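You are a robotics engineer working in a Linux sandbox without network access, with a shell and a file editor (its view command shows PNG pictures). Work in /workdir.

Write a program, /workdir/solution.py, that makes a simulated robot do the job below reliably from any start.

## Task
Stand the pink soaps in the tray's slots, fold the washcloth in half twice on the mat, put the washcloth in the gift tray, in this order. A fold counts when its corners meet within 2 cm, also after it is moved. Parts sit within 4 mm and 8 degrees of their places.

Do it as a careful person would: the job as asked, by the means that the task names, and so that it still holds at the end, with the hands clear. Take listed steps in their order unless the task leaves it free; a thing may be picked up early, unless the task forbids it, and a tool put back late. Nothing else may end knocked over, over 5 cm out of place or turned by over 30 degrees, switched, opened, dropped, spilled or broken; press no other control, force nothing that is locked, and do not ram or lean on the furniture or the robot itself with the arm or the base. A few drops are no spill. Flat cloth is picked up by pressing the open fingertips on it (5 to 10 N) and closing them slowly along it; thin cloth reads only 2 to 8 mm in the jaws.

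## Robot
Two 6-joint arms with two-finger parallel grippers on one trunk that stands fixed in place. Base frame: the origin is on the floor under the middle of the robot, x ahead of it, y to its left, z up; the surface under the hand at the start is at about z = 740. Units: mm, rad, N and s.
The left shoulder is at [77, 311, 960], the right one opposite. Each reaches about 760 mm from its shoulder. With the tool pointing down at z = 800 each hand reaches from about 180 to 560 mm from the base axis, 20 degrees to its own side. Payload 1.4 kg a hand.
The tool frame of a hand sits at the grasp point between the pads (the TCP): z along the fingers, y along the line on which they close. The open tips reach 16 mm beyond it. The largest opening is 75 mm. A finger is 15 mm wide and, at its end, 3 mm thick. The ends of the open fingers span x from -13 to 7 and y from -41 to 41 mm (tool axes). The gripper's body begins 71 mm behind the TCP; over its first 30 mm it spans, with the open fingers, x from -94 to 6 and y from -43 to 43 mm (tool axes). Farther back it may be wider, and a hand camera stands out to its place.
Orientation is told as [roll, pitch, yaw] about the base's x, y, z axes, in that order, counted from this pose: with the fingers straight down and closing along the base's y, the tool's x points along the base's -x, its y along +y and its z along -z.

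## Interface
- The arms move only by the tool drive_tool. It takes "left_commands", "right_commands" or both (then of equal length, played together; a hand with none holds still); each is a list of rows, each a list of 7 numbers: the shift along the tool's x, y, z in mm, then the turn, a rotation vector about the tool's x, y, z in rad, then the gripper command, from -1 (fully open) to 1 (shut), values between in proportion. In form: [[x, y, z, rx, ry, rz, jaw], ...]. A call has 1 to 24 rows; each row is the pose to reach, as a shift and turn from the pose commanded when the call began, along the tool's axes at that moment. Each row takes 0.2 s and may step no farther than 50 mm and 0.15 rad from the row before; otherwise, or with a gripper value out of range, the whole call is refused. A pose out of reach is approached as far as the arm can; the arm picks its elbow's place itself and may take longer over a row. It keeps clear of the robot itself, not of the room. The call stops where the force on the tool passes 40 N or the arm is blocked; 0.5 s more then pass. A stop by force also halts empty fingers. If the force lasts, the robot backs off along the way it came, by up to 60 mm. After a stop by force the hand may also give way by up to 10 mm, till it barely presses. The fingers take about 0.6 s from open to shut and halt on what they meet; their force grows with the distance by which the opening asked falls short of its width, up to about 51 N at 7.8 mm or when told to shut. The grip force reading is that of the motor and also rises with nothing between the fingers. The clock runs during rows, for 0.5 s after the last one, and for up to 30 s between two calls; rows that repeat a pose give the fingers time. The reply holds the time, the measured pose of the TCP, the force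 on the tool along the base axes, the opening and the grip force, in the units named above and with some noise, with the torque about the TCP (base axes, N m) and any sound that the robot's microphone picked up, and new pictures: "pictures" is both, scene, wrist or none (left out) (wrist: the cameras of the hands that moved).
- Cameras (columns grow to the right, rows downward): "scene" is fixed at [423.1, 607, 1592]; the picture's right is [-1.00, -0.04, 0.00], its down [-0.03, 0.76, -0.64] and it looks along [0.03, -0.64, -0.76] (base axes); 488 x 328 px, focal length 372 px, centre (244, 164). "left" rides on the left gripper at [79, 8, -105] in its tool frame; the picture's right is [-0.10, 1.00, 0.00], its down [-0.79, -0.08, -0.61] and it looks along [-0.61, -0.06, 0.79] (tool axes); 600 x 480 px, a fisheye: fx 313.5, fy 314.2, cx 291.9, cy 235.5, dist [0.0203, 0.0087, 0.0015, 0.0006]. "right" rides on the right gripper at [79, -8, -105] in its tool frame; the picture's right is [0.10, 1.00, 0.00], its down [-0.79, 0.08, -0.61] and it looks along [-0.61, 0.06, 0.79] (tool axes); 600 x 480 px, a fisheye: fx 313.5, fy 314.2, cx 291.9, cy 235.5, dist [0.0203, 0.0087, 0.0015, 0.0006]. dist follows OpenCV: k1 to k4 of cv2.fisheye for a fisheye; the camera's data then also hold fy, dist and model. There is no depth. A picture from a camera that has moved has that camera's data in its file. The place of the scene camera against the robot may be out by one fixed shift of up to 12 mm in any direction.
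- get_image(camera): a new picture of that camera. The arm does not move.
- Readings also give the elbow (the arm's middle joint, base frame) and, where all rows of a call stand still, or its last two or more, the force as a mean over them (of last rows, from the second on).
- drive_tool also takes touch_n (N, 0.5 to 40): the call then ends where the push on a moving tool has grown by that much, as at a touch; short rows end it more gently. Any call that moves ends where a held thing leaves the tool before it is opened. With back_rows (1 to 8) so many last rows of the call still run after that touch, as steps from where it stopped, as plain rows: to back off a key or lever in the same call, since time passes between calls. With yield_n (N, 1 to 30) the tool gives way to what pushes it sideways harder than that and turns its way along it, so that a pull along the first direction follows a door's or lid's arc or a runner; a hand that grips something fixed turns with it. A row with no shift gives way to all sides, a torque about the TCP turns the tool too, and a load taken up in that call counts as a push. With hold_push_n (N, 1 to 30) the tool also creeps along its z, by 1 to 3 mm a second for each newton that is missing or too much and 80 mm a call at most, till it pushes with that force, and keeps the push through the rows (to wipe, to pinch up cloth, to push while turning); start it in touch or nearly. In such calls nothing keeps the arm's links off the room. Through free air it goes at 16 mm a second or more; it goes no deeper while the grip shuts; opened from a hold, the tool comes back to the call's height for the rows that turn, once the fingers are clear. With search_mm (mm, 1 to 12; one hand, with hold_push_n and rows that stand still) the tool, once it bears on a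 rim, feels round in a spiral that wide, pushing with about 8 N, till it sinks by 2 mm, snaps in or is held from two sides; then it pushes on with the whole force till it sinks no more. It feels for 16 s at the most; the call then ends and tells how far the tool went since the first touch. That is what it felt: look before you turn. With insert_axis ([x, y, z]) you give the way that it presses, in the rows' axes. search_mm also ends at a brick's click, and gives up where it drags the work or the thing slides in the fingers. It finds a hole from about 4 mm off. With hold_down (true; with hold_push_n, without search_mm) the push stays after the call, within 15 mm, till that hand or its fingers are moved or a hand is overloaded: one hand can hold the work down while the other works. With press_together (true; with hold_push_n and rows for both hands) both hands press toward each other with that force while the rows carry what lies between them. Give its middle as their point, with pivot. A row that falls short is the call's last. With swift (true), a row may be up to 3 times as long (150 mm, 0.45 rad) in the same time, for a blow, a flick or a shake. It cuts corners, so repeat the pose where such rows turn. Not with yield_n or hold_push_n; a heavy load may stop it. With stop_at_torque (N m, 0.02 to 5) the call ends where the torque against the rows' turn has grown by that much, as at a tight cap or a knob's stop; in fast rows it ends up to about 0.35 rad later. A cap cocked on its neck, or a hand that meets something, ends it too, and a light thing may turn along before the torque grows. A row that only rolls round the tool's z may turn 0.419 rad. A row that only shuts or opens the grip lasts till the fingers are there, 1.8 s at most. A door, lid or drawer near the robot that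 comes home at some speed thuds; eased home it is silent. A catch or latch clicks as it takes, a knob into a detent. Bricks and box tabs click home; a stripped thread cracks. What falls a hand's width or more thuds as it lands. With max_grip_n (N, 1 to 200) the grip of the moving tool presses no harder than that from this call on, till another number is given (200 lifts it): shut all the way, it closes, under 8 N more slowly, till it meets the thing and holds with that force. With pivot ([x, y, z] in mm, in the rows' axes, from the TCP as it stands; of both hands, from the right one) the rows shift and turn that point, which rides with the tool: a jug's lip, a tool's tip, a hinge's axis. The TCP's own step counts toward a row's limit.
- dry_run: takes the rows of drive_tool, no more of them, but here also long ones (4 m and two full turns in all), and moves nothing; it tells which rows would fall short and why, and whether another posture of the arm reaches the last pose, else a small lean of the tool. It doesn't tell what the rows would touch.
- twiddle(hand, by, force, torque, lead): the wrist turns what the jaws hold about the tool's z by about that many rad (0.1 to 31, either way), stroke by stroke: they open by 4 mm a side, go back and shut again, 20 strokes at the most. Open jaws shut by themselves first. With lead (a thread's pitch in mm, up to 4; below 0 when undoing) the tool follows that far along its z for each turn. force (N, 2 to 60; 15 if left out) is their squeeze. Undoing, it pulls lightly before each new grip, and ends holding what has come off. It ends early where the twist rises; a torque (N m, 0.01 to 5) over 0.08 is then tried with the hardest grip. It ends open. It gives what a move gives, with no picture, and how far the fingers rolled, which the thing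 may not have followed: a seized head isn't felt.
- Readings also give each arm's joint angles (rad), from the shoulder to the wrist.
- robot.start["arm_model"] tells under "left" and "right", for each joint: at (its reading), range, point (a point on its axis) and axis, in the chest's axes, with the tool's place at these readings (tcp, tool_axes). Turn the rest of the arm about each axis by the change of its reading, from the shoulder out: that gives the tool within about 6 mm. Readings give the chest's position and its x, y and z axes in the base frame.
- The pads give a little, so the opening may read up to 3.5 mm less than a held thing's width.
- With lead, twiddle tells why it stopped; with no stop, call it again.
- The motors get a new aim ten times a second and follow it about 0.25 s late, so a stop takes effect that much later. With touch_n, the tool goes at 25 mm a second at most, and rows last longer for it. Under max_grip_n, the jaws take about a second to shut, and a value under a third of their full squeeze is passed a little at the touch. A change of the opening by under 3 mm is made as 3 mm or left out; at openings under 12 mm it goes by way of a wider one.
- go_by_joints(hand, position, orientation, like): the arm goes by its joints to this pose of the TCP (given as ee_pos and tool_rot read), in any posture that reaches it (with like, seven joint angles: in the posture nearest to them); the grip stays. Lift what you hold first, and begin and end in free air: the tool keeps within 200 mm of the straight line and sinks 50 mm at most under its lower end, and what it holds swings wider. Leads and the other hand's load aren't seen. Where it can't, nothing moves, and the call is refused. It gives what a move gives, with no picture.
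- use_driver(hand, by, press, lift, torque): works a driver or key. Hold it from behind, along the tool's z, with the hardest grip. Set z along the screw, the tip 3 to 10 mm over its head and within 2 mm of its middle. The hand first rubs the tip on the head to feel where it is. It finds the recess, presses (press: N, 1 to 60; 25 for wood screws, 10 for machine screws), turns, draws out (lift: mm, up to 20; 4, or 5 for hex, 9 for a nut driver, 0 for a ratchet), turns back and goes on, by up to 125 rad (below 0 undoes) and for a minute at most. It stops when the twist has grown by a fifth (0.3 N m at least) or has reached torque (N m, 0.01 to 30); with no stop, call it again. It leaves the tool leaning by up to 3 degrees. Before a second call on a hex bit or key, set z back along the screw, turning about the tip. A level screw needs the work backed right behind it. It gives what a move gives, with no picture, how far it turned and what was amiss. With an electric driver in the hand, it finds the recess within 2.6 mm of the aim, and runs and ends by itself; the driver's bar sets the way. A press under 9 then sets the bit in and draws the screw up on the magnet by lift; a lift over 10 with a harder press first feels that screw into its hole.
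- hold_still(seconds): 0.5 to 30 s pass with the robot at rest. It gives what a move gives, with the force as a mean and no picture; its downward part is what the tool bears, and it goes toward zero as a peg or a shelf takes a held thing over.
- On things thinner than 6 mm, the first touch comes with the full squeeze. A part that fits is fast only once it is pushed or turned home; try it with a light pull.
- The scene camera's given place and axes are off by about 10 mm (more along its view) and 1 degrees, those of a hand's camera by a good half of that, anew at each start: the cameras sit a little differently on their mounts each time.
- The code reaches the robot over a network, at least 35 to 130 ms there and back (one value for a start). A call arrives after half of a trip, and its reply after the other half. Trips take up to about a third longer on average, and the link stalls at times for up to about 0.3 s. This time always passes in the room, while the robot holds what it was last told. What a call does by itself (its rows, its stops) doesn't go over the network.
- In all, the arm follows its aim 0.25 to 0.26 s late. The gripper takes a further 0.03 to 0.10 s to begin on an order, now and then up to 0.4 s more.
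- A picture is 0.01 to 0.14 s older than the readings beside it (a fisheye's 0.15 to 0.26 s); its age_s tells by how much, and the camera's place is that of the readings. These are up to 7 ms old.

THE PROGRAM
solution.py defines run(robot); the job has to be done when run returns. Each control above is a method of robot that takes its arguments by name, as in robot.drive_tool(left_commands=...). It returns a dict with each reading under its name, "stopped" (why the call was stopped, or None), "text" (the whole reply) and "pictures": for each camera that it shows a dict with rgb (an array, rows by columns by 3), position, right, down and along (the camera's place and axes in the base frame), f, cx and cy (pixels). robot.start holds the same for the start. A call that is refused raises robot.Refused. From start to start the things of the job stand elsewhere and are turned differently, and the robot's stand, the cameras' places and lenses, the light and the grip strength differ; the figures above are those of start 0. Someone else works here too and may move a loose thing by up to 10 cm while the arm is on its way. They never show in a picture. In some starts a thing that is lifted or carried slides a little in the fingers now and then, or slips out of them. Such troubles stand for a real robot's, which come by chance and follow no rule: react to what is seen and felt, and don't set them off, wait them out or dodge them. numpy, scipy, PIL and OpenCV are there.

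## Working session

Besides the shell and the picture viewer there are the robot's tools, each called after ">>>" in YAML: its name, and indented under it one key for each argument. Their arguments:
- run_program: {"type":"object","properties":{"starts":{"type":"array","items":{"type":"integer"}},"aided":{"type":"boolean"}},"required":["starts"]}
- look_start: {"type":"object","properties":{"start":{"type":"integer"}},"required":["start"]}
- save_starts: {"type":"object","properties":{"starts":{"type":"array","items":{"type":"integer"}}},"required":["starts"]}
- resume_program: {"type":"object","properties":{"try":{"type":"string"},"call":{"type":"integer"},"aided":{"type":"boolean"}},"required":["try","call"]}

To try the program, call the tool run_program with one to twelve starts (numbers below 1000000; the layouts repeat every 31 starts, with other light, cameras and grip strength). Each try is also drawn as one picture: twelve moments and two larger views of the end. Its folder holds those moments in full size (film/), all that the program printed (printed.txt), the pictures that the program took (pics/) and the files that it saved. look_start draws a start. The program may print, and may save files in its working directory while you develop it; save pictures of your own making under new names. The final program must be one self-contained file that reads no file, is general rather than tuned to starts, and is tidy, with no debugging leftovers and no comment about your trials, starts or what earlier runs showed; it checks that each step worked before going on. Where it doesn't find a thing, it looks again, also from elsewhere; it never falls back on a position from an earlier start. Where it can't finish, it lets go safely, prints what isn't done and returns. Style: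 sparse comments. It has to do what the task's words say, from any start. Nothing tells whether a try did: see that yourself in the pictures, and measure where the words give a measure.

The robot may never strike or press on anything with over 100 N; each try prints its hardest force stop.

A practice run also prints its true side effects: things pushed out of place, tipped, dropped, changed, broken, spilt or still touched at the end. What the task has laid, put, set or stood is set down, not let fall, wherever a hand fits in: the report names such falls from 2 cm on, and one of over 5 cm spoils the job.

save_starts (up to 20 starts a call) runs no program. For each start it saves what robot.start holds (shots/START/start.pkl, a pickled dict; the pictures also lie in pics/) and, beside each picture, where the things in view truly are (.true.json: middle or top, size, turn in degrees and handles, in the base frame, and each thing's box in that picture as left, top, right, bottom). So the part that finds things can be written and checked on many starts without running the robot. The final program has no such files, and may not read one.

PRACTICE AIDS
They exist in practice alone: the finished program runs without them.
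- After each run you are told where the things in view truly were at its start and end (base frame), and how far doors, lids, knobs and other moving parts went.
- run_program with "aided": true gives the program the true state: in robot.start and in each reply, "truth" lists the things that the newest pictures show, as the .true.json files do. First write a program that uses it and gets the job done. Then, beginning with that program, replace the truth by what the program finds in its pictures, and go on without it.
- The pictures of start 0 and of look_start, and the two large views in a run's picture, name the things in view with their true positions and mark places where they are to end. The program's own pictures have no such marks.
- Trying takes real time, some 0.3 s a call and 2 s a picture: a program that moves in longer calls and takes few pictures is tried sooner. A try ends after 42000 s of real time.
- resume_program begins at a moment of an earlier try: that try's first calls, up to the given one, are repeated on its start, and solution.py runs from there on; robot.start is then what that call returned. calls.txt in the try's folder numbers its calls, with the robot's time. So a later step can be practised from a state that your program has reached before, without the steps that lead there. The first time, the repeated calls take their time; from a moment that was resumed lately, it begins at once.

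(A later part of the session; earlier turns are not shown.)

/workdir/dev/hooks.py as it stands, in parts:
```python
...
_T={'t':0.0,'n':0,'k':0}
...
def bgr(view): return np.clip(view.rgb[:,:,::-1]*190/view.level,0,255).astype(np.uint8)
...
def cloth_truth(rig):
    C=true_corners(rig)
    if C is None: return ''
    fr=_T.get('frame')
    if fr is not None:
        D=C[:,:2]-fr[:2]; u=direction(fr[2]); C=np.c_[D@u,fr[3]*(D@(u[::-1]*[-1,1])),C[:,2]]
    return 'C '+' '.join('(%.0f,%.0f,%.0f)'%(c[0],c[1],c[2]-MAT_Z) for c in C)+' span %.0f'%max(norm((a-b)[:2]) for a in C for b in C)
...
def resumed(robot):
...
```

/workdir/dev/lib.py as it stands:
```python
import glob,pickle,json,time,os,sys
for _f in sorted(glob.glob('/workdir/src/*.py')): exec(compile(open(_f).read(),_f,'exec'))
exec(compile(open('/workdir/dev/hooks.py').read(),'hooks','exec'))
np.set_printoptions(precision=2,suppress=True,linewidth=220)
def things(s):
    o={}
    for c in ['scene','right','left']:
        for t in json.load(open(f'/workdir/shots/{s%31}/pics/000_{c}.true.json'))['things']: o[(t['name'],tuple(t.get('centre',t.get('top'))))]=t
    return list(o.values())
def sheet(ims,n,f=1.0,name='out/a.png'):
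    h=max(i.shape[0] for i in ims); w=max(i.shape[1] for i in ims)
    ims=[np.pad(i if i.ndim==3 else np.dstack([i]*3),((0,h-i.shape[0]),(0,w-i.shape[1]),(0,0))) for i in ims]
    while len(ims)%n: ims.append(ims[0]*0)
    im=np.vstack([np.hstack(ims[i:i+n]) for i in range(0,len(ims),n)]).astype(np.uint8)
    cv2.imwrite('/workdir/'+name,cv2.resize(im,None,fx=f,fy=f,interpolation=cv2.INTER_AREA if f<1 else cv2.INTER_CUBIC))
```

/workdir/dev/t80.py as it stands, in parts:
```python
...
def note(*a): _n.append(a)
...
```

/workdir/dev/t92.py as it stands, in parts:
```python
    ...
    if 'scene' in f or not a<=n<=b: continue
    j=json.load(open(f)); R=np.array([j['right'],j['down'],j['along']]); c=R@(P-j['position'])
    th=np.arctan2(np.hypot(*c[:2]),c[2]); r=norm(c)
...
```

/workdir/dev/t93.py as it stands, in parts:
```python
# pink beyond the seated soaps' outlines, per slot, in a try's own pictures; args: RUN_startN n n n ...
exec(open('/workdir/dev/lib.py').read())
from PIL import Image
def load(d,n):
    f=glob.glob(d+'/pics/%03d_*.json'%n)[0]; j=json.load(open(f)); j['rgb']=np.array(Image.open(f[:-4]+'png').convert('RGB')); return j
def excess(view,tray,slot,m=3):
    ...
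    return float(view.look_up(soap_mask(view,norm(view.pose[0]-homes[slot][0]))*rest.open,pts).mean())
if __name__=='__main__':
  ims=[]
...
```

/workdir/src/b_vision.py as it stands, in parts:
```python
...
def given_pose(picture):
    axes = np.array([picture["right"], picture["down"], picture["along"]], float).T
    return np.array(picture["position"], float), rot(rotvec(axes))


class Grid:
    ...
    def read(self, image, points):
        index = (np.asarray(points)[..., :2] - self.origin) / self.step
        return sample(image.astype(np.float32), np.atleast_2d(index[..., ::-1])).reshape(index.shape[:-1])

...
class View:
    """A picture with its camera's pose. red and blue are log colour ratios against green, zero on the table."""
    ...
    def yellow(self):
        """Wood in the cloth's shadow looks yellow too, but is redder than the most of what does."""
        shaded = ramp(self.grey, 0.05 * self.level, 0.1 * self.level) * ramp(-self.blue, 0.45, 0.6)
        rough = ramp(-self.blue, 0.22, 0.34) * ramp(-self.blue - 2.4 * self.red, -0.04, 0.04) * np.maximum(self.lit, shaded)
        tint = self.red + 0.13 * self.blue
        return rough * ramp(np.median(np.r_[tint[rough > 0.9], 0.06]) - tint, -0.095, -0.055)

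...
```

```bash
cd /workdir; for s in 144 145; do wc -l runs/086_start$s/calls.txt; cat runs/086_start$s/printed.txt; done; cat dev/sum.py
```

```text
2373 runs/086_start144/calls.txt
Done.
1425 runs/086_start145/calls.txt
Done.
# one line per try
import glob,re,sys
for pat in sys.argv[1:]:
  for f in sorted(glob.glob('/workdir/runs/%s*/log.txt'%pat)):
    L=open(f).read().split('\n'); ev=[]
    for l in L:
        m=re.match(r'\[(\d+) (\d+)s\] (.*)',l)
        if not m: continue
        t=m.group(3); sp=re.search(r'span (\d+)',t); sp=sp.group(1) if sp else ''
        if t.startswith('SOAPS DONE'): ev.append('soaps@%s/%ss'%m.group(1,2))
        elif t.startswith('SPREAD'): ev.append('S')
        elif t.startswith('DRAG'): ev.append('D')
        elif t.startswith('PART'): ev.append('p')
        elif t.startswith('FOLD 1'): ev.append('F1@'+m.group(1))
        elif t.startswith('FOLD 2'): ev.append('F2')
        elif t.startswith('stroked'): ev.append('~')
        elif t.startswith('QUARTER'): ev.append('Q'+sp)
        elif t.startswith('  spread'): ev.append('(%s)'%t.split()[1])
        elif t.startswith('STOW'): ev.append('stow%s@%s'%(sp,m.group(1)))
        elif t.startswith('IN TRAY'): ev.append('T'+sp)
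        elif t.startswith('patted'): ev.append('P'+sp)
        elif t.startswith('UNFOLD'): ev.append('UNFOLD@'+m.group(1))
        elif t.startswith('SURPRISE'): ev.append('<%s>'%' '.join(t.split()[1:])[:38])
        elif t.startswith('  !'): ev.append('!')
        elif t.startswith(('JAMMED','SITS HIGH','DRAW TRAY')): ev.append(t[:9].strip())
        elif t.startswith('CLOTH DONE'): ev.append('DONE %s z%s'%(sp,sorted(int(z) for z in re.findall(r',(-?\d+)\)',t))))
        elif t.startswith('TROUBLE'): ev.append(t[:60])
    out=[]
    for e in ev:
        if out and out[-1][0]==e: out[-1][1]+=1
        else: out.append([e,1])
    print(f.split('/')[-2].replace('_start','_'),' '.join(e+('x%d'%n if n>1 else '') for e,n in out))
```

```bash
cd /workdir; cat src/f_cloth_plan.py; cat src/e_cloth_sight.py
```

```text
# ---------------------------------------------------------------- planning the hands' ways with the cloth

LEANS = np.radians([-20, -10, 0, 10, 20, 30, 40, 46, 52])
# Cloth is set down this far short of its place, so that being dragged there draws it smooth.
RUN_UP = 60.0
DRAG_HALF = np.array([170.0, 90.0])
FIRST_FOLD_OFFSET = 6.5
# The second fold lands a little short, as its top layer can be drawn out but hardly pushed back.
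SECOND_FOLD_LANDING = 103.0
# The inner layer creeps out in the second fold; set back by this much at the end that is carried, it does so at both ends alike.
END_LEDGE = 13.0
# The ledges along the open side, at the end that is carried and at the one that stays, where it shows the bottom corner.
SIDE_LEDGES = np.array([-1.0, 2.5])
# A stroked layer springs back by about this much along x and y: if drawn outward, and if pushed inward.
SPRING = np.array([[3.5, 8.5], [9.0, 8.5]])
# The topmost corner curls up, so it lies farther in than it looks.
CURL = np.array([0.0, 2.5])
# On the way into the tray the top layer draws back from the bottom corner by about this much.
RETREAT = 4.5
ALLOWED_SPREAD = 18.0
IF_NEED_BE_NARROWLY = (4, 1, -2)


class Grip:
    """A way of taking cloth. The fingers are set down `opening` apart within a `tolerance`, press with `force` and shut on `layers`.

    With a tilt, the outer finger stands lower, on the mat, and sweeps the cloth's end up to the inner one.
    The hand may take so many `turns` about the vertical, and `stiffness` is the cost of twisting what it holds.
    The stops head from the inner finger to the outer one.
    """

    def __init__(self, opening, force, tilt, layers, tolerance, release=45, bracing=0.0, turns=2, stiffness=8.0):
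        self.opening, self.force, self.tilt, self.layers, self.tolerance = opening, force, tilt, layers, tolerance
        self.release, self.bracing = release, bracing
        self.turn, self.lean = np.array(list(itertools.product(np.arange(turns) * 2 * np.pi / turns, LEANS))).T
        twist, askew = np.abs(wrap(self.turn - self.turn[:, None])), np.abs(wrap(self.turn, np.pi))[:, None]
        self.change = stiffness * (3 * twist ** 2 + (self.lean - self.lean[:, None]) ** 2) + 2 * askew ** 2
        self.change[(twist > 1.7) | (askew > 0.6)] = np.inf

    def postures(self, stops):
        """For each way of holding the hand, the stops as rows of x, y, z, yaw, lean and roll."""
        x, y, z, closing = np.moveaxis(stops, -1, 0)[..., None, :]
        turn, lean = self.turn[:, None], self.lean[:, None]
        return np.stack(np.broadcast_arrays(x, y, z, closing + turn - np.pi / 2, lean, -self.tilt * np.cos(turn)), -1)

    def opened(self, row, width):
        """The row from which the fingers, at that width, shut onto the given one."""
        if not self.tilt:
            return row
        return row + np.r_[direction(self.outward(row)) * (max(width, 8) / 2 - 4), np.sin(self.tilt) * max(width, 8) / 2, 0, 0, 0]

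    @staticmethod
    def outward(row):
        return row[3] - np.sign(row[5]) * np.pi / 2

    def slide(self, arm, row):
        """How far the fingers are, sideways, from where they would shut onto a row."""
        return at_height(arm.tip - to_world(fingers_at(self.opened(row, arm.width)), FINGERTIP), 0)

    def snag(self, mat, stops):
        """From 0 to 1, how likely the outer finger is to run into the mat's edge."""
        def inset(reach):
            points = stops[..., :3] + reach * np.concatenate([direction(stops[..., 3]), 0 * stops[..., :1]], -1)
            return MAT_HALF - np.abs(to_local(mat, points)[..., :2]).max(-1)

        return np.clip(np.minimum(18 - inset(self.opening - 4), 22 + inset(4)) / 15, 0, 1) ** 2


CORNER_GRIP = Grip(50, 7, 0.1, 1, 6, bracing=0.3, turns=12, stiffness=0.12)
EDGE_GRIP = Grip(45, 7, 0.0, 1, 1.0)
END_GRIP = Grip(62, 6, 0.14, 2, 8, release=40, bracing=0.58)
STACK_GRIP = Grip(58, 7, 0.22, 4, 8, release=58, bracing=0.68)
STROKE = Grip(30, 3, 0.0, 2, 20)
TOP_GRIP = Grip(54, 10, 0.0, 3, 8, turns=12, stiffness=0.12)
WALL_GRIP = Grip(30, 0, 0.0, 0, 2, stiffness=1000.0)


def fingers_at(rows):
    """The tool's poses with the lowest edge of the shut fingertips at these rows."""
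    R = rot_z(rows[..., 3]) @ rot_x(rows[..., 5]) @ rot_y(-rows[..., 4]) @ TOOL_DOWN
    return rows[..., :3] - turned(R, FINGERTIP) + 7.5 * np.abs(R[..., 2:, 0]) * UP, R


def raised(row, by):
    return row + np.r_[by * UP, 0, 0, 0]


def in_between(rows, count=4):
    marks = np.linspace(0, len(rows) - 1, count * (len(rows) - 1) + 1)
    return np.array([np.interp(marks, np.arange(len(rows)), column) for column in rows.T]).T


class Task:
    """What one hand is to do: take the cloth and lift it through some stops, then lead it through others."""

    def __init__(self, arm, grip, take, lead):
        self.arm, self.grip, self.start = arm, grip, take[..., 0, :]
        self.take, self.lead = grip.postures(take), grip.postures(lead)
        self.take_costs, self.lead_costs = self.strain(self.take), self.strain(self.lead)

    def strain(self, rows):
        margin = self.arm.margin(fingers_at(rows)).min(-1)
        return np.where(margin > 0.06, 0.5 * self.grip.lean ** 2 + 4 * np.maximum(0.35 - margin, 0), np.inf)

    def cost(self):
        return ((self.take_costs[..., :, None] + self.grip.change).min(-2) + self.lead_costs).min(-1)

    def routes(self, rig, things, count, clearance):
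        """The easiest routes that are in reach and clear of things: cost, rows and joint angles."""
        arm, grip, found = self.arm, self.grip, []
        costs = self.take_costs[:, None] + grip.change + self.lead_costs
        for _ in range(12 * count):
            take, lead = np.unravel_index(costs.argmin(), costs.shape)
            if len(found) == count or costs[take, lead] > 6:
                break
            rows = np.vstack([self.take[take], self.lead[lead]])
            bearing = np.unwrap(heading(rows[:, :2] - arm_base(arm.side)[:2]))
            rows[:, 3] = bearing + wrap(rows[:, 3] - bearing)
            start = grip.opened(rows[0], grip.opening)
            q = arm.joints(fingers_at(np.vstack([raised(start, 70), start, in_between(rows), raised(rows[-1], 70)])))
            fine = joint_margin(q) > 0.03
            if fine.all():
                centres, radii = arm.body(q, grip.opening)
                fine = rig.room((centres + np.where(radii > 0, 0, 18)[:, None] * UP, radii), things) > clearance
                fine &= rig.room((centres, radii), things, floor=0) > clearance
            if fine.all():
                found.append((costs[take, lead], rows, q))
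                costs[np.ix_(grip.turn == grip.turn[take], grip.turn == grip.turn[lead])] += 0.3
            if not fine[:2].all():
                costs[take] = np.inf
            if not fine[-4:].all():
                costs[:, lead] = np.inf
            costs[take, lead] = np.inf
        return found


def joint_cost(tasks):
    """The cost of two hands' tasks, with what it costs where one hand is in the other arm's way."""
    cost = sum(task.cost() for task in tasks)
    for mine, other in (tasks, tasks[::-1]):
        base = arm_base(other.arm.side)[:2]
        for rows in ("take", "lead"):
            hand, reach = (getattr(task, rows)[..., 0, :, :2] - base for task in (mine, other))
            along = np.clip((hand * reach).sum(-1) / (reach * reach).sum(-1), 0, 1)
            cost = cost + np.maximum(190 - norm(hand - along[..., None] * reach).min(-1), 0) / 40
    return cost


def plan_tasks(rig, tasks, things, clearance):
    """The easiest routes for one hand or for two at once: their cost and each arm's rows; None if there are none."""
    choices = [task.routes(rig, things, 1 if len(tasks) == 1 else 8, clearance) for task in tasks]
    for choice in sorted(itertools.product(*choices), key=lambda routes: sum(route[0] for route in routes)):
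        joints = {task.arm: route[2] for task, route in zip(tasks, choice)}
        if rig.gap({**rig.rests, **joints}).min() > 30:
            return sum(route[0] for route in choice), {task.arm: route[1] for task, route in zip(tasks, choice)}
    return None


def cheapest(count, options, costs):
    order = np.argsort(costs)[:count]
    return options[order], costs[order]


def best_plan(rig, options, costs, tasks_for, things, clearances=(4,)):
    """Of the cheapest options, the first that the hands can carry out: its cost, itself and their rows; None if none."""
    for clearance, index in itertools.product(clearances, np.argsort(costs)[:25]):
        plan = plan_tasks(rig, tasks_for(options[index]), things, clearance) if np.isfinite(costs[index]) else None
        if plan:
            note('  plan', getattr(options[index], 'name', options[index]), 'cost', costs[index], plan[0], clearance, [(a.name, np.degrees(r[[0, -1], 3:5]).round().tolist()) for a, r in plan[1].items()])  #dev
            return costs[index], options[index], plan[1]
    return None


def corner_stops(corner, lift):
    place, inward, _ = corner
    return placed([*place[:2], inward, 1], [[30, 0, 0, np.pi], [30, 0, lift, np.pi]], place[2])


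def spreading(arm, corner, flat, hand):
    """A corner's way while the cloth is hung up by two and laid out along the frame's x axis.

    The cloth turns over unless the frame is of the given hand.
    """
    way = [(-RUN_UP - 140, 116, 275), (-RUN_UP - 115, 116, 225), (-RUN_UP - 35, 116, 150), (20, 118, 75), (115, 122, 28), (115, 122, 12)]
    lead = placed(flat, [(x, arm.side * y, z, arm.side * np.pi / 4) for x, y, z in way])
    lead[..., 3] += np.pi * (np.asarray(flat)[..., 3:] != hand)
    return Task(arm, CORNER_GRIP, corner_stops(corner, 110), lead)


def dragging(arm, grip, corner, frame, lift):
    """The way of a part of the cloth by which one hand draws the rest along the frame's x axis."""
    way = [(DRAG_HALF[0] - 20 - lift, lift), (DRAG_HALF[0] - 10 - 0.5 * lift, 0.5 * lift), (DRAG_HALF[0], 14)]
    return Task(arm, grip, corner_stops(corner, min(lift, 110)), placed(frame, [(x, 0, z, 0) for x, z in way]))


def first_fold(arm, flat, half):
    """Lifted by the ends of its middle line, the cloth hangs doubled; it is laid along the frame's x axis."""
    x, y = -FIRST_FOLD_OFFSET, arm.side * (CLOTH_HALF - 18)
    take = placed(flat, [(x, y, 0, 0), (x, y, 150, 0)])
    way = [(-125, 150), (-110, 122), (-55, 85), (5, 46), (54, 12)]
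    return Task(arm, EDGE_GRIP, take, placed(half, [(along, y, z, 0) for along, z in way]))


def second_fold(arm, half, farther=0.0):
    """The end on the frame's y axis is carried over in an arc onto the other."""
    arc = [(-9, 4 + 86 * np.cos(t), 86 * np.sin(t)) for t in np.radians([25, 55, 90, 125, 150])]
    stops = placed(half, [(x, y, z, np.pi / 2) for x, y, z in [(-8, CLOTH_HALF - 44, 0), *arc, (-10, -SECOND_FOLD_LANDING - farther, 26)]])
    return Task(arm, END_GRIP, stops[..., :2, :], stops[..., 2:, :])


def trailing(first, last, behind=70.0):
    """Stops from one to another along which what trails the fingers follows them smoothly, and the cost of its bends."""
    first, last = (stop[..., None, :] for stop in np.broadcast_arrays(first, last))
    (a, u), (b, v) = ((stop[..., :2] - behind * direction(stop[..., 3]), direction(stop[..., 3])) for stop in (first, last))
    t, span = np.linspace(0, 1, 8)[:, None], norm(b - a)[..., None]
    points = a + (3 - 2 * t) * t ** 2 * (b - a) + span * t * (1 - t) * ((1 - t) * u - t * v)
    tangents = unit(6 * t * (1 - t) * (b - a) + span * ((1 - t) * (1 - 3 * t) * u - t * (2 - 3 * t) * v))
    stops = np.concatenate([points + behind * tangents, first[..., 2:3] + t * (last - first)[..., 2:3], heading(tangents)[..., None]], -1)
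    return stops, 3.5 * (wrap(np.diff(heading(tangents))) ** 2).sum(-1)


def stowing_stops(quarter, bed, tray):
    take = placed(quarter, [(0, y, height, np.pi / 2) for y, height in ((29, 0), (29, 22), (31, 64))])
    way = (-45, 61), (0, 44), (34, 26), (43, 16), (43, 9)
    return take, placed(bed, [(0, y, height, np.pi / 2) for y, height in way], tray[0][2] + TRAY_FLOOR)


def stowing_cost(arm, quarter, bed, tray):
    take, lead = stowing_stops(quarter, bed, tray)
    over_soaps = direction(lead[..., 0, 3]) @ tray[1][:2, 0] < -0.5
    return Task(arm, STACK_GRIP, take, lead).cost() + trailing(take[..., -1, :], lead[..., 0, :])[1] + over_soaps


def into_tray(arm, quarter, bed, tray):
    """The stack is drawn by its closed end over the rim or the soaps into the tray. Its layers would part if it hung."""
    take, lead = stowing_stops(quarter, bed, tray)
    way = trailing(take[-1], lead[0])[0][1:-1]
    x, y, _ = to_local(tray, way[:, :3]).T
    way[:, 2] += np.interp(box_distance(x - SLOT_X, y, [SLOT_HALF[0], BED_HALF[1]]), [55, 90], [28, 0])
    return Task(arm, STACK_GRIP, take, np.vstack([way, lead]))


# ---------------------------------------------------------------- seeing the cloth
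# A frame of the cloth is [x, y, heading, hand]; hand is 1, or -1 where its y axis is mirrored.
# A stop of the fingers is [x, y, z, the heading along which they close].

CLOTH_HALF = 137.75
FLAT, HALF, QUARTER = CLOTH_HALF * np.array([[1, 1], [0.5, 1], [0.5, 0.5]])
LAYER = 6.0
HEM = 1.0


def placed(frames, stops, z=MAT_Z):
    """Stops that are given in the cloth's frame, in the base frame; for one frame or many."""
    x, y, turn, hand = np.moveaxis(np.asarray(frames, float), -1, 0)[..., None]
    a, b, height, closing = np.asarray(stops, float).T
    c, s = np.cos(turn), np.sin(turn)
    return np.stack(np.broadcast_arrays(x + c * a - s * hand * b, y + s * a + c * hand * b, z + height, turn + hand * closing), -1)


def spots(frame, xy, z):
    """Points that are given in the cloth's frame, in the base frame."""
    xy = np.asarray(xy, float)
    return placed(frame, np.pad(xy.reshape(-1, 2), ((0, 0), (0, 2))), z)[:, :3].reshape(*xy.shape[:-1], 3)


def moved(frames, along=0.0, across=0.0, turn=0.0, hand=1):
    """Frames shifted along their own axes, turned and mirrored."""
    stop = placed(frames, [[along, across, 0, turn]])[..., 0, :]
    return np.stack([stop[..., 0], stop[..., 1], stop[..., 3], np.asarray(frames)[..., 3] * hand], -1)


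def in_frame(frame, points):
    out = direction(frame[2])
    return (points - frame[:2]) @ np.array([out, frame[3] * out[::-1] * [-1, 1]]).T


def likeness(frames, others):
    """For each frame, how many of the others are about the same."""
    return sum(np.exp(-(norm(frames[:, :2] - other[:2]) / 45) ** 2 - (wrap(frames[:, 2] - other[2]) / 0.3) ** 2) for other in others)


def rim(half, step=8.0, inset=10.0):
    """Stops round a rectangle, heading out of it; and for each the side that it is on."""
    stops = []
    for side in range(4):
        out, reach, span = direction(side * np.pi / 2), half[side % 2], half[1 - side % 2] - inset
        stops += [[*(reach * out + t * out[::-1] * [-1, 1]), 0, side * np.pi / 2] for t in np.linspace(-span, span, int(2 * span / step) + 1)]
    return np.array(stops), np.round(np.array(stops)[:, 3] / (np.pi / 2)).astype(int)


def edges_across(view, points):
    """For strips of points that run out of the cloth: the index at which its top layer ends, and at which all of it does."""
    seen = ndimage.minimum_filter1d(view.look_up(view.open, points).min(-1) > 0.9, 13)
    cloth = view.look_up(view.yellow(), points).mean(-1) > 0.5
    slope = ndimage.gaussian_filter1d(view.look_up(np.log(view.grey + 2), points).mean(-1), 2.0, order=1)
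    sharp = np.abs(slope - ndimage.median_filter(slope, (1, 41))) * seen
    peaks = (sharp > max(0.007, 7 * np.median(sharp))) & (sharp == ndimage.maximum_filter1d(sharp, 9))
    found = np.full((len(points), 2), np.nan)
    for ends, rims, inside, visible in zip(found, peaks, cloth, seen):
        outer = np.argmax(~inside & visible) - 4
        if outer > 20 and visible[outer - 20:outer].all():
            ends[:] = min([*np.nonzero(rims)[0], outer]), outer
    return found


def line_start(along, across):
    """Where the straight line begins that most of these points lie on."""
    known = np.isfinite(across)
    if known.mean() < 0.5:
        raise Surprise("a corner of the washcloth can't be made out")
    slopes = np.linspace(-0.25, 0.25, 51)[:, None]
    starts = across[known] - slopes * along[known]
    middles = np.median(starts, axis=1, keepdims=True)
    return middles[np.argmin(np.minimum(np.abs(starts - middles), 1.5).mean(1) + 2 * np.abs(slopes[:, 0])), 0]


def corner_layers(view, frame, corner, z):
    """From a view straight down on a corner of the cloth: where in the frame its top layer ends, and where all layers do."""
    out, across = np.sign(corner), np.arange(-48, 30, 0.25)
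    top, outer = np.array(corner, float), np.array(corner, float)
    for first in (30, 9):
        along = first + np.arange(0, 40, 4.0)
        for k in (0, 1):
            inward = along[:, None, None] + np.arange(-4, 4.1, 0.5)
            strips = np.broadcast_arrays(corner[k] + out[k] * across[:, None], top[1 - k] - out[1 - k] * inward)[::1 - 2 * k]
            ends = across[0] + 0.25 * edges_across(view, spots(frame, np.stack(strips, -1), z))
            top[k], outer[k] = (corner[k] + out[k] * (line_start(along, end) - HEM) for end in ends.T)
    return top, outer


def edge_end(view, frame, corner, z, k):
    """Follow the outline along the edge that faces the frame's axis k toward a corner: where does it first turn off?"""
    out, steps = np.sign(corner), np.arange(-45, 35, 0.25)
    strips = np.broadcast_arrays(steps, steps[:, None])[::1 - 2 * k]
    points = spots(frame, corner + out * np.stack(strips, -1), z)
    labels = ndimage.label(cv2.morphologyEx(np.uint8(view.look_up(view.yellow(), points) > 0.5), cv2.MORPH_OPEN, disc(3)))[0]
    cloth = (labels == labels[0, 0]) & (labels > 0)
    if not cloth.any() or cloth[-1].any() or cloth[:, -1].any():
        raise Surprise("a corner of the washcloth can't be made out")
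    reach = np.where(cloth, steps, -99).max(1)
    score = ndimage.uniform_filter1d(reach, 5) + 0.7 * steps
    last = score[:np.argmax(np.maximum.accumulate(score) - score > 0.8) + 1].argmax()
    return corner + out * (np.array([reach[max(last - 8, 0)], steps[last] + 1])[::1 - 2 * k] - HEM)


class Outline:
    """The cloth as seen from above in some views, at the height of its edges."""

    def __init__(self, views, near, z):
        self.grid, self.z = Grid(near, np.array([320, 320]), 1.25), z
        points = self.grid.points(z)
        seen = np.array([view.look_up(view.open, points) for view in views]) > 0.99
        share = np.where(seen, [view.look_up(view.yellow(), points) for view in views], 1).min(0) * seen.any(0)
        labels, count = ndimage.label(cv2.morphologyEx((share > 0.5).astype(np.uint8), cv2.MORPH_OPEN, disc(2)))
        if count == 0:
            raise Surprise("the washcloth was not found")
        self.mask = ndimage.binary_fill_holes(labels == np.bincount(labels.ravel())[1:].argmax() + 1)
        self.depth = ndimage.distance_transform_edt(self.mask) * self.grid.step
        self.area = self.mask.sum() * self.grid.step ** 2
        self.centre = self.grid.xy[self.mask].mean(0)
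        contour = max(cv2.findContours(self.mask.astype(np.uint8), cv2.RETR_EXTERNAL, cv2.CHAIN_APPROX_NONE)[0], key=len)[:, 0, ::-1]
        self.whole = ndimage.minimum_filter(seen.any(0), 7, mode="constant")[tuple(contour.T)].mean() > 0.99
        contour = ndimage.gaussian_filter1d(self.grid.place(contour), 1.5, axis=0, mode="wrap")
        length = np.r_[0, np.cumsum(norm(np.diff(contour, axis=0)))]
        self.contour = np.array([np.interp(np.arange(0, length[-1]), length, axis) for axis in contour.T]).T

    def beyond(self, stops, reach=30.0):
        """How far beyond each stop, along its heading, the cloth ends."""
        steps = np.arange(0.25 - reach, reach, 0.5)[:, None]
        return 0.5 * self.grid.read(self.mask, stops[:, None, :2] + steps * direction(stops[:, 3])[:, None]).sum(1) - reach

    def fit(self, frame, stops):
        """The frame in which the stops lie on the outline, and how far that is from each."""
        slopes = np.c_[direction(stops[:, 3]), stops[:, 0] * np.sin(stops[:, 3]) - stops[:, 1] * np.cos(stops[:, 3])]
        for scale in (20, 10, 5, 3, 2, 2):
            miss = self.beyond(placed(frame, stops))
            weights = 1 / np.sqrt(1 + (miss / scale) ** 2)
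            frame = moved(frame, *np.linalg.lstsq(slopes * weights[:, None], miss * weights, rcond=1e-4)[0])
        return frame, self.beyond(placed(frame, stops))

    def extremes(self):
        """The four points of the outline that span the most."""
        hull = cv2.convexHull(self.contour[::3].astype(np.float32))[:, 0]
        spans = hull - hull[:, None]
        areas = spans[:, :, None, 0] * spans[:, None, :, 1] - spans[:, :, None, 1] * spans[:, None, :, 0]
        i, j = np.unravel_index(np.ptp(areas, axis=2).argmax(), areas.shape[:2])
        return hull[[i, j, areas[i, j].argmax(), areas[i, j].argmin()]]

    def flat_frame(self, guess):
        """The frame of a cloth that lies about as guessed; None unless it is smooth all round."""
        frame, miss = self.fit(np.r_[self.centre, guess[2:]], rim(FLAT, 4, 14)[0])
        miss = ndimage.median_filter(miss, 7, mode="wrap")
        note('  flat?', frame, np.percentile(miss, [0, 4, 50, 96, 100]))  #dev
        return frame if miss.min() > -7 and miss.max() < 9 else None

    def folded_frame(self, guess, half, creases):
        """The frame of a folded cloth that lies about as guessed, laid along its creases; and how far each side is off."""
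        stops, side = rim(half, 5, 22)
        frame = np.r_[self.centre, guess[2:]]
        for _ in range(2):
            frame = self.fit(frame, stops[np.isin(side, creases)])[0]
            miss = self.beyond(placed(frame, stops))
            off = np.array([np.median(miss[side == k]) for k in range(4)])
        note('  folded?', frame, off, [np.percentile(miss[side == k], [5, 95]).round().tolist() for k in range(4)])  #dev
        return frame, off

    def corners(self):
        """What may be corners of the cloth: place, heading into the cloth and doubt, the likeliest first."""
        def chord(first, last):
            return np.roll(self.contour, -last, axis=0) - np.roll(self.contour, -first, axis=0)

        def between(a, b):
            return np.abs(wrap(heading(a) - heading(b)))

        ahead, behind = unit(chord(6, 26)), unit(chord(-6, -26))
        inward = unit(ahead + behind)
        obtuse, blunt = between(ahead, behind) - np.pi / 2, np.abs(between(chord(0, 9), chord(0, -9)) - between(ahead, behind))
        askew = np.minimum(np.abs(between(chord(6, 100), chord(-6, -100)) - np.pi / 2), 0.5)
        doubt = 0.3 * obtuse + 2.5 * np.maximum(obtuse, 0) + blunt + 2.5 * askew
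        doubt += 1.5 * np.minimum(norm(self.contour[:, None] - self.extremes()).min(1) / 30, 1)
        doubt[self.grid.read(self.depth, self.contour + 25 * inward) < 8] = np.inf
        best = np.nonzero((doubt == ndimage.minimum_filter1d(doubt, 61, mode="wrap")) & (doubt < 4.5))[0]
        return [(at_height(self.contour[i], MAT_Z), heading(inward[i]), doubt[i]) for i in best[np.argsort(doubt[best])]]

    def agrees_with(self, view):
        """Whether a later view shows the cloth in the same place."""
        points = self.grid.points(self.z)
        there = (self.depth > 8) & view.sees(points)
        return there.sum() < 300 or view.look_up(np.maximum(view.yellow(), 1 - view.lit), points)[there].mean() > 0.93
```

View /workdir/runs/086_start144/film.png

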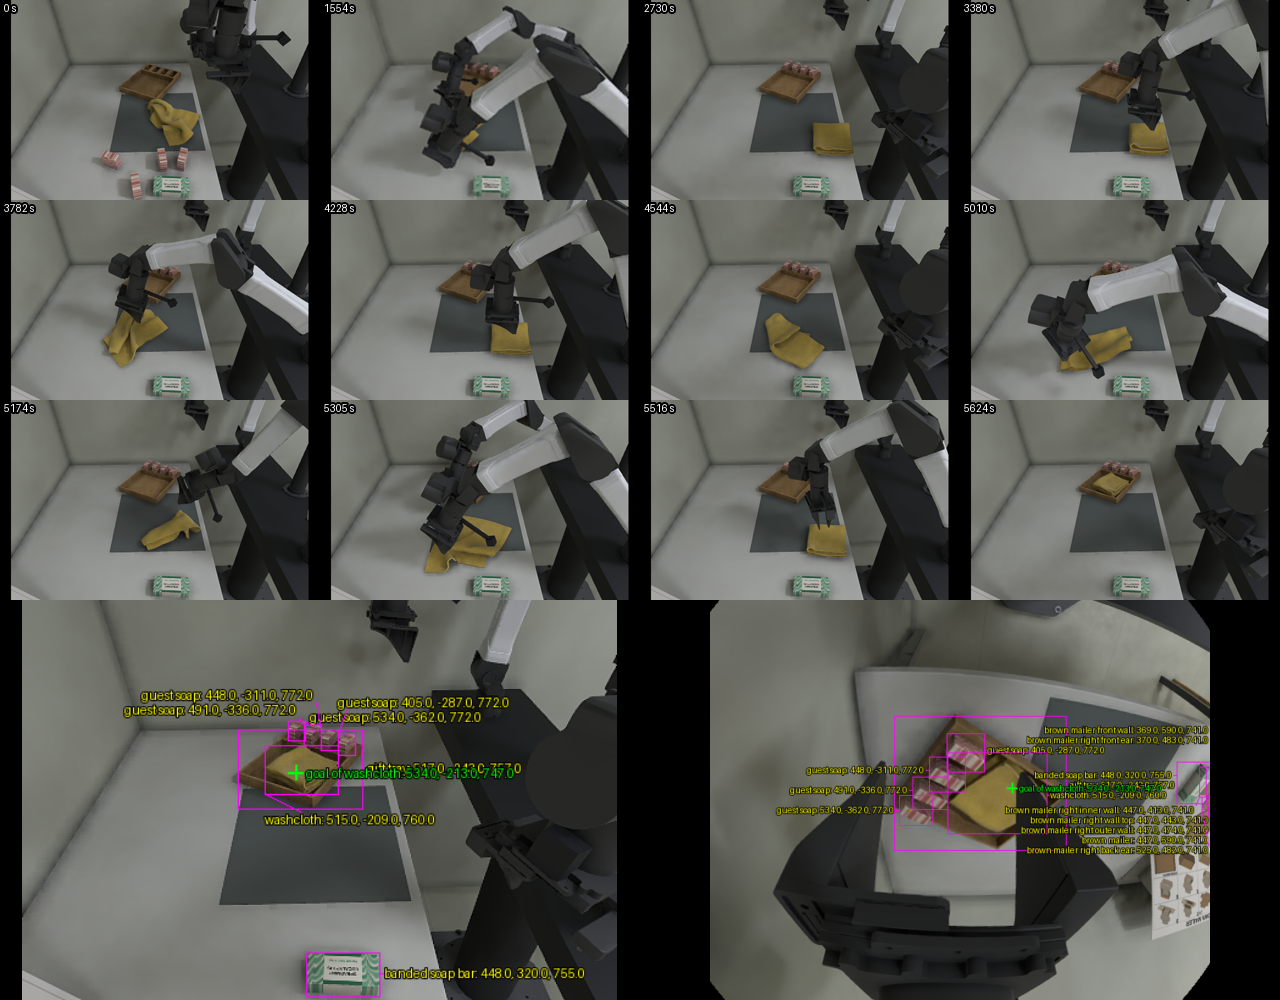

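```bash
cd /workdir; cat > dev/t94.py <<'EOF'
# all scene pictures of a try, cropped to the mat and tray; args: RUN_startN first last
exec(open('/workdir/dev/lib.py').read())
d='/workdir/runs/'+sys.argv[1]; a,b=map(int,sys.argv[2:4]); ims=[]
for f in sorted(glob.glob(d+'/pics/*scene.json'),key=lambda f:int(os.path.basename(f).split('_')[0])):
    n=int(os.path.basename(f).split('_')[0])
    if not a<=n<=b: continue
    j=json.load(open(f)); R=np.array([j['right'],j['down'],j['along']]); c=R@(np.array([440,-120,750])-j['position'])
    u=np.int32(np.array([j['cx'],j['cy']])+j['f']*c[:2]/c[2])
    im=np.pad(cv2.imread(f[:-4]+'png'),((100,100),(100,100),(0,0)))[u[1]+100-62:u[1]+100+72,u[0]+100-85:u[0]+100+85]
    im=np.clip(im*(190/np.percentile(im,92)),0,255).astype(np.uint8); cv2.putText(im,'%d'%n,(2,12),0,0.45,(255,255,0),1); ims.append(im)
print(len(ims)); sheet(ims,11)
EOF
python3 dev/t94.py 086_start144 260 3000
```

```text
101
```

View /workdir/out/a.png

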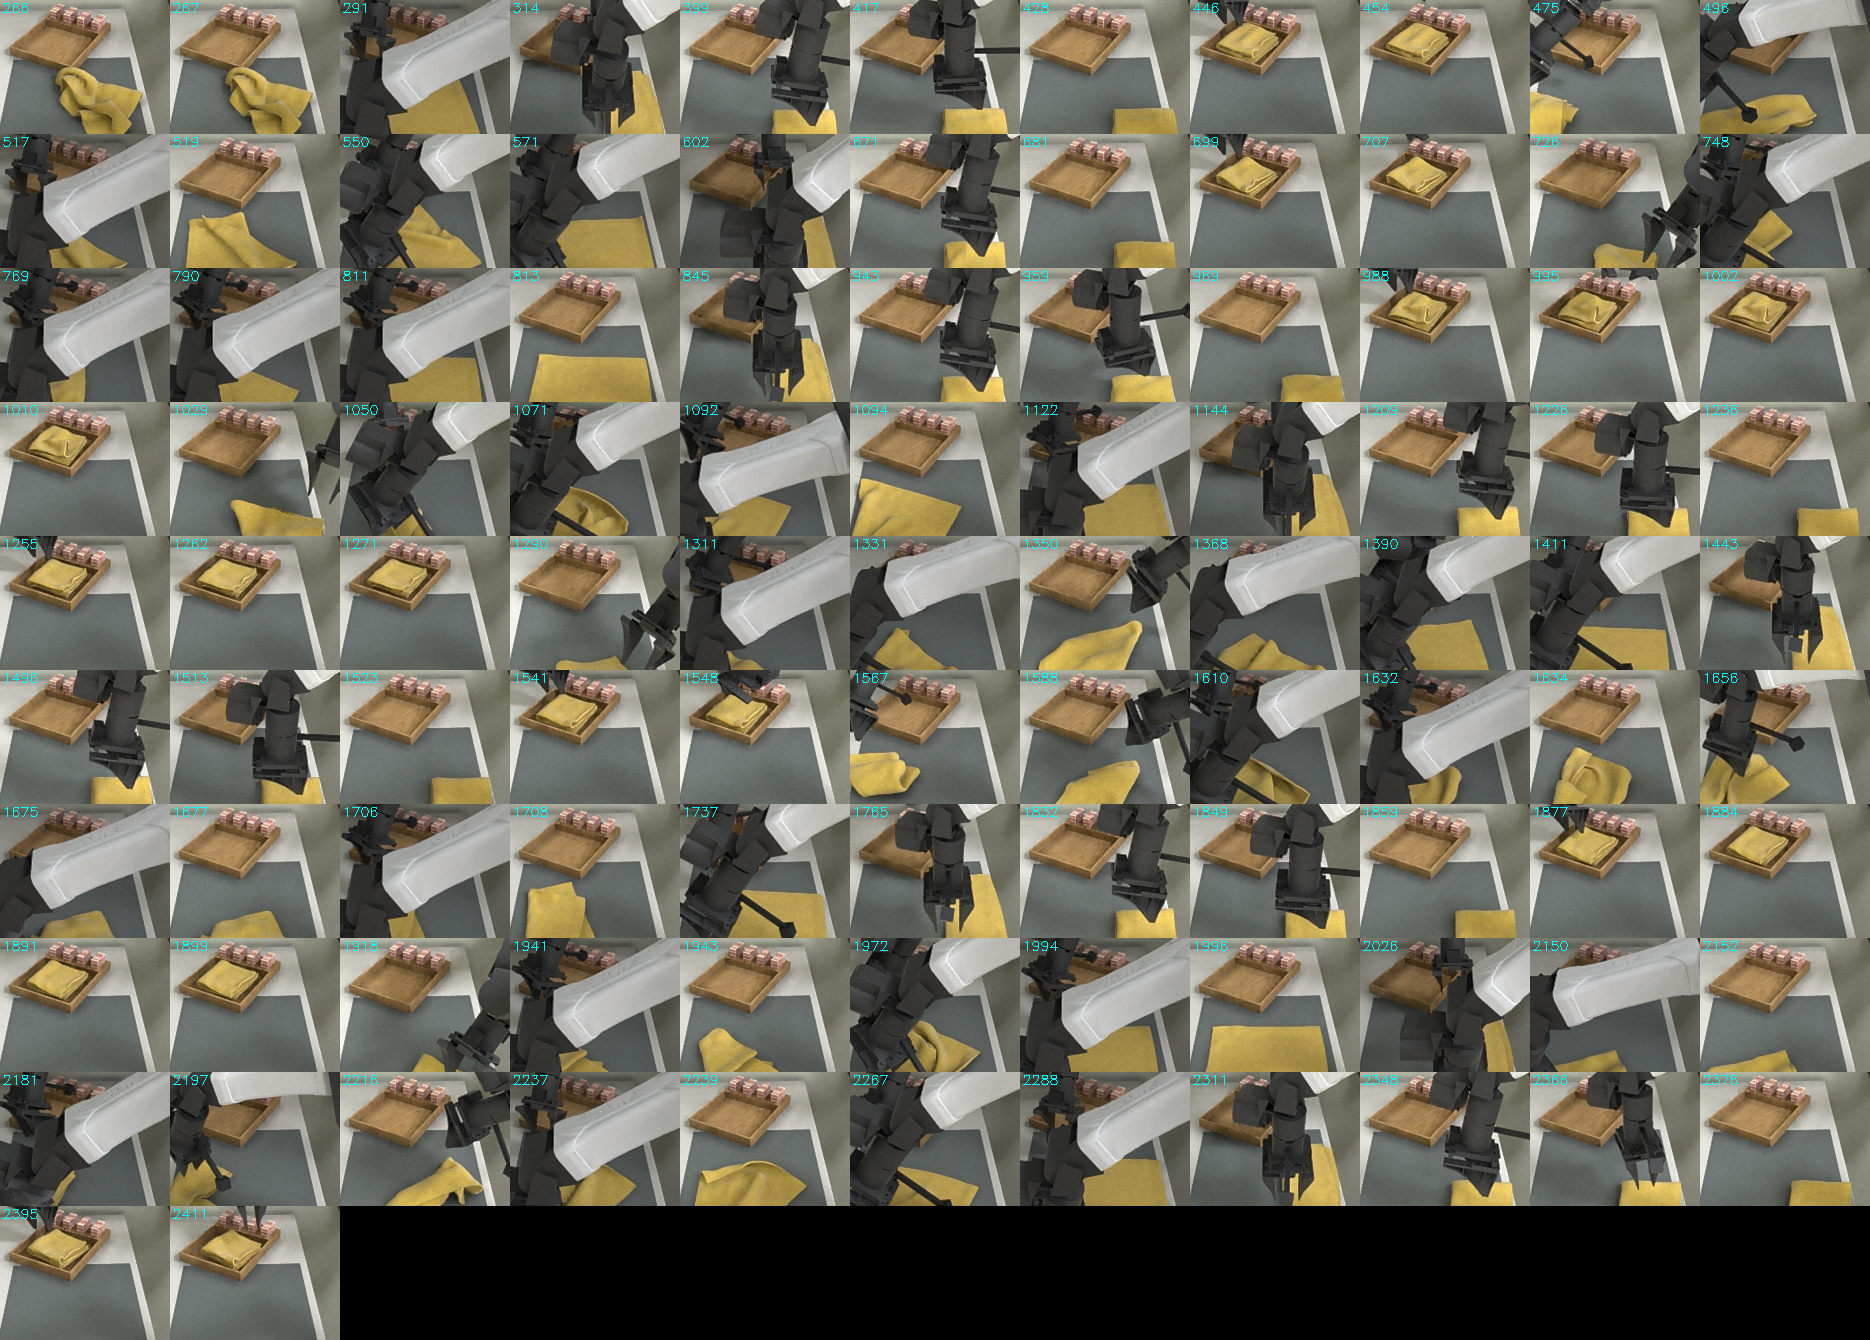

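```bash
cd /workdir; python3 - <<'EOF'
import glob,os,cv2,numpy as np
exec(open('dev/lib.py').read())
d='runs/086_start144/pics'
fs=sorted(glob.glob(d+'/*.png'),key=lambda f:int(os.path.basename(f).split('_')[0]))
N=[(int(os.path.basename(f).split('_')[0]),os.path.basename(f).split('_')[1][0],f) for f in fs]
for a,b in ((446,476),(699,727),(988,1030),(1255,1291),(1541,1568),(1877,1919),(2395,2440)):
    print(' '.join('%d%s'%(n,c) for n,c,f in N if a<=n<=b))
EOF
```

```text
446s 448r 451r 453r 454s 456r 459r 461r 463r 475s
699s 701r 703r 706r 707s 709r 712r 714r 716r 726s
988s 990r 992r 994r 995s 997r 999r 1001r 1002s 1004r 1006r 1009r 1010s 1012r 1015r 1017r 1019r 1029s
1255s 1257r 1259r 1261r 1262s 1264r 1267r 1270r 1271s 1273r 1276r 1278r 1280r 1290s
1541s 1543r 1545r 1547r 1548s 1550r 1552r 1554r 1556r 1567s
1877s 1879r 1881r 1883r 1884s 1886r 1888r 1890r 1891s 1893r 1896r 1898r 1899s 1901r 1904r 1906r 1908r 1918s
2395s 2397r 2399r 2401r 2403r 2411s 2413r 2415r 2417r 2419r 2421r 2424r 2426r
```

```bash
cd /workdir; cat > dev/t95.py <<'EOF'
# yellow() masks on a try's own pictures; args: RUN_startN n,n,n
exec(open('/workdir/dev/lib.py').read())
from PIL import Image
def load(d,n):
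    f=glob.glob(d+'/pics/%03d_*.json'%n)[0]; j=json.load(open(f)); j['rgb']=np.array(Image.open(f[:-4]+'png').convert('RGB')); j['name']=f.split('_')[-1][:-5]; return j
def whites(d):
    W={'left':[],'right':[]}
    for f in sorted(glob.glob(d+'/pics/0[0-5]?_*.json')):
        n=int(os.path.basename(f)[:3])
        if n>6 and 'scene' not in f:
            p=load(d,n)
            if len(W[p['name']])<9: W[p['name']].append(View(p,given_pose(p)).white)
    return {k:np.median(v,0) for k,v in W.items()}
if __name__=='__main__':
  d='/workdir/runs/'+sys.argv[1]; W=whites(d); ims=[]
  for n in map(int,sys.argv[2].split(',')):
    p=load(d,n); v=View(p,given_pose(p),W[p['name']]); im=bgr(v).copy()
    cv2.drawContours(im,cv2.findContours(np.uint8(v.yellow()>0.5),cv2.RETR_LIST,cv2.CHAIN_APPROX_NONE)[0],-1,(255,0,0),1)
    im=im[:340,80:520].copy(); cv2.putText(im,str(n),(2,14),0,0.5,(255,255,0),1); ims.append(im)
  sheet(ims,4)
EOF
python3 dev/t95.py 086_start144 448,451,453,463,1257,1259,1261,1280,1879,1881,1883,1908,2397,2399,2401,2403
```

```text
(no output)
```

View /workdir/out/a.png

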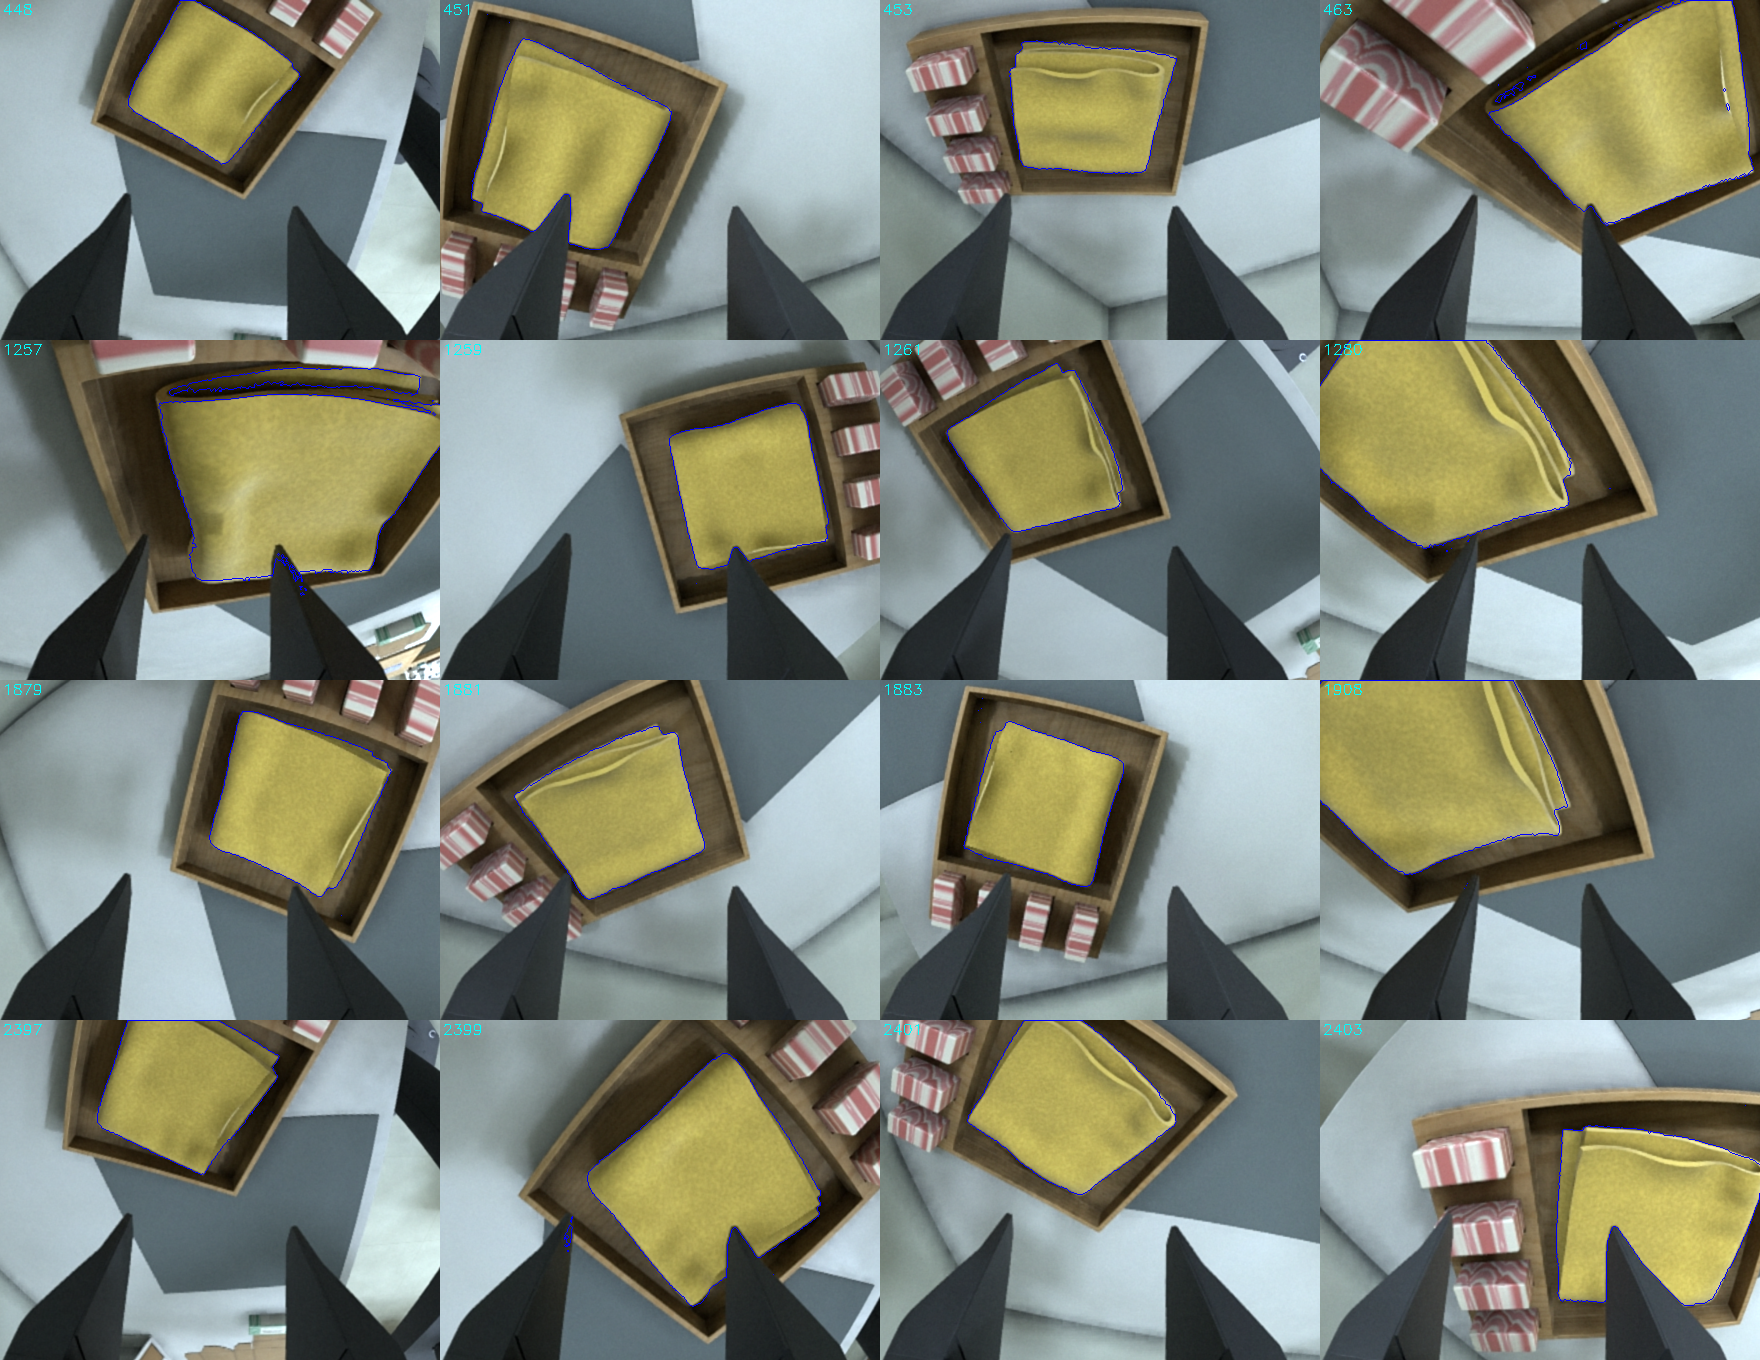

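```bash
cd /workdir; sed -n 255,275p runs/086_start144/calls.txt | tr '\n' ';'; cat > exp/e44.py <<'EOF'
def run(robot):
    _T['limit']=520
    rig,w=resumed(robot)
    try:
        w.run(); note('CLOTH DONE',cloth_truth(rig))
    except Trouble as t: note('TROUBLE',t)
EOF
python3 dev/build.py exp/e44.py
```

```text
255 504.0 s drive_tool;256 508.0 s drive_tool;257 508.1 s get_image;258 512.1 s drive_tool;259 512.2 s get_image;260 524.6 s drive_tool;261 524.7 s get_image;262 524.9 s get_image;263 527.0 s drive_tool;264 528.9 s drive_tool;265 530.1 s drive_tool;266 531.2 s drive_tool;267 538.4 s drive_tool;268 539.7 s drive_tool;269 543.8 s drive_tool;270 547.6 s drive_tool;271 549.0 s drive_tool;272 550.4 s drive_tool;273 550.5 s get_image;274 554.4 s drive_tool;275 556.4 s drive_tool;
```

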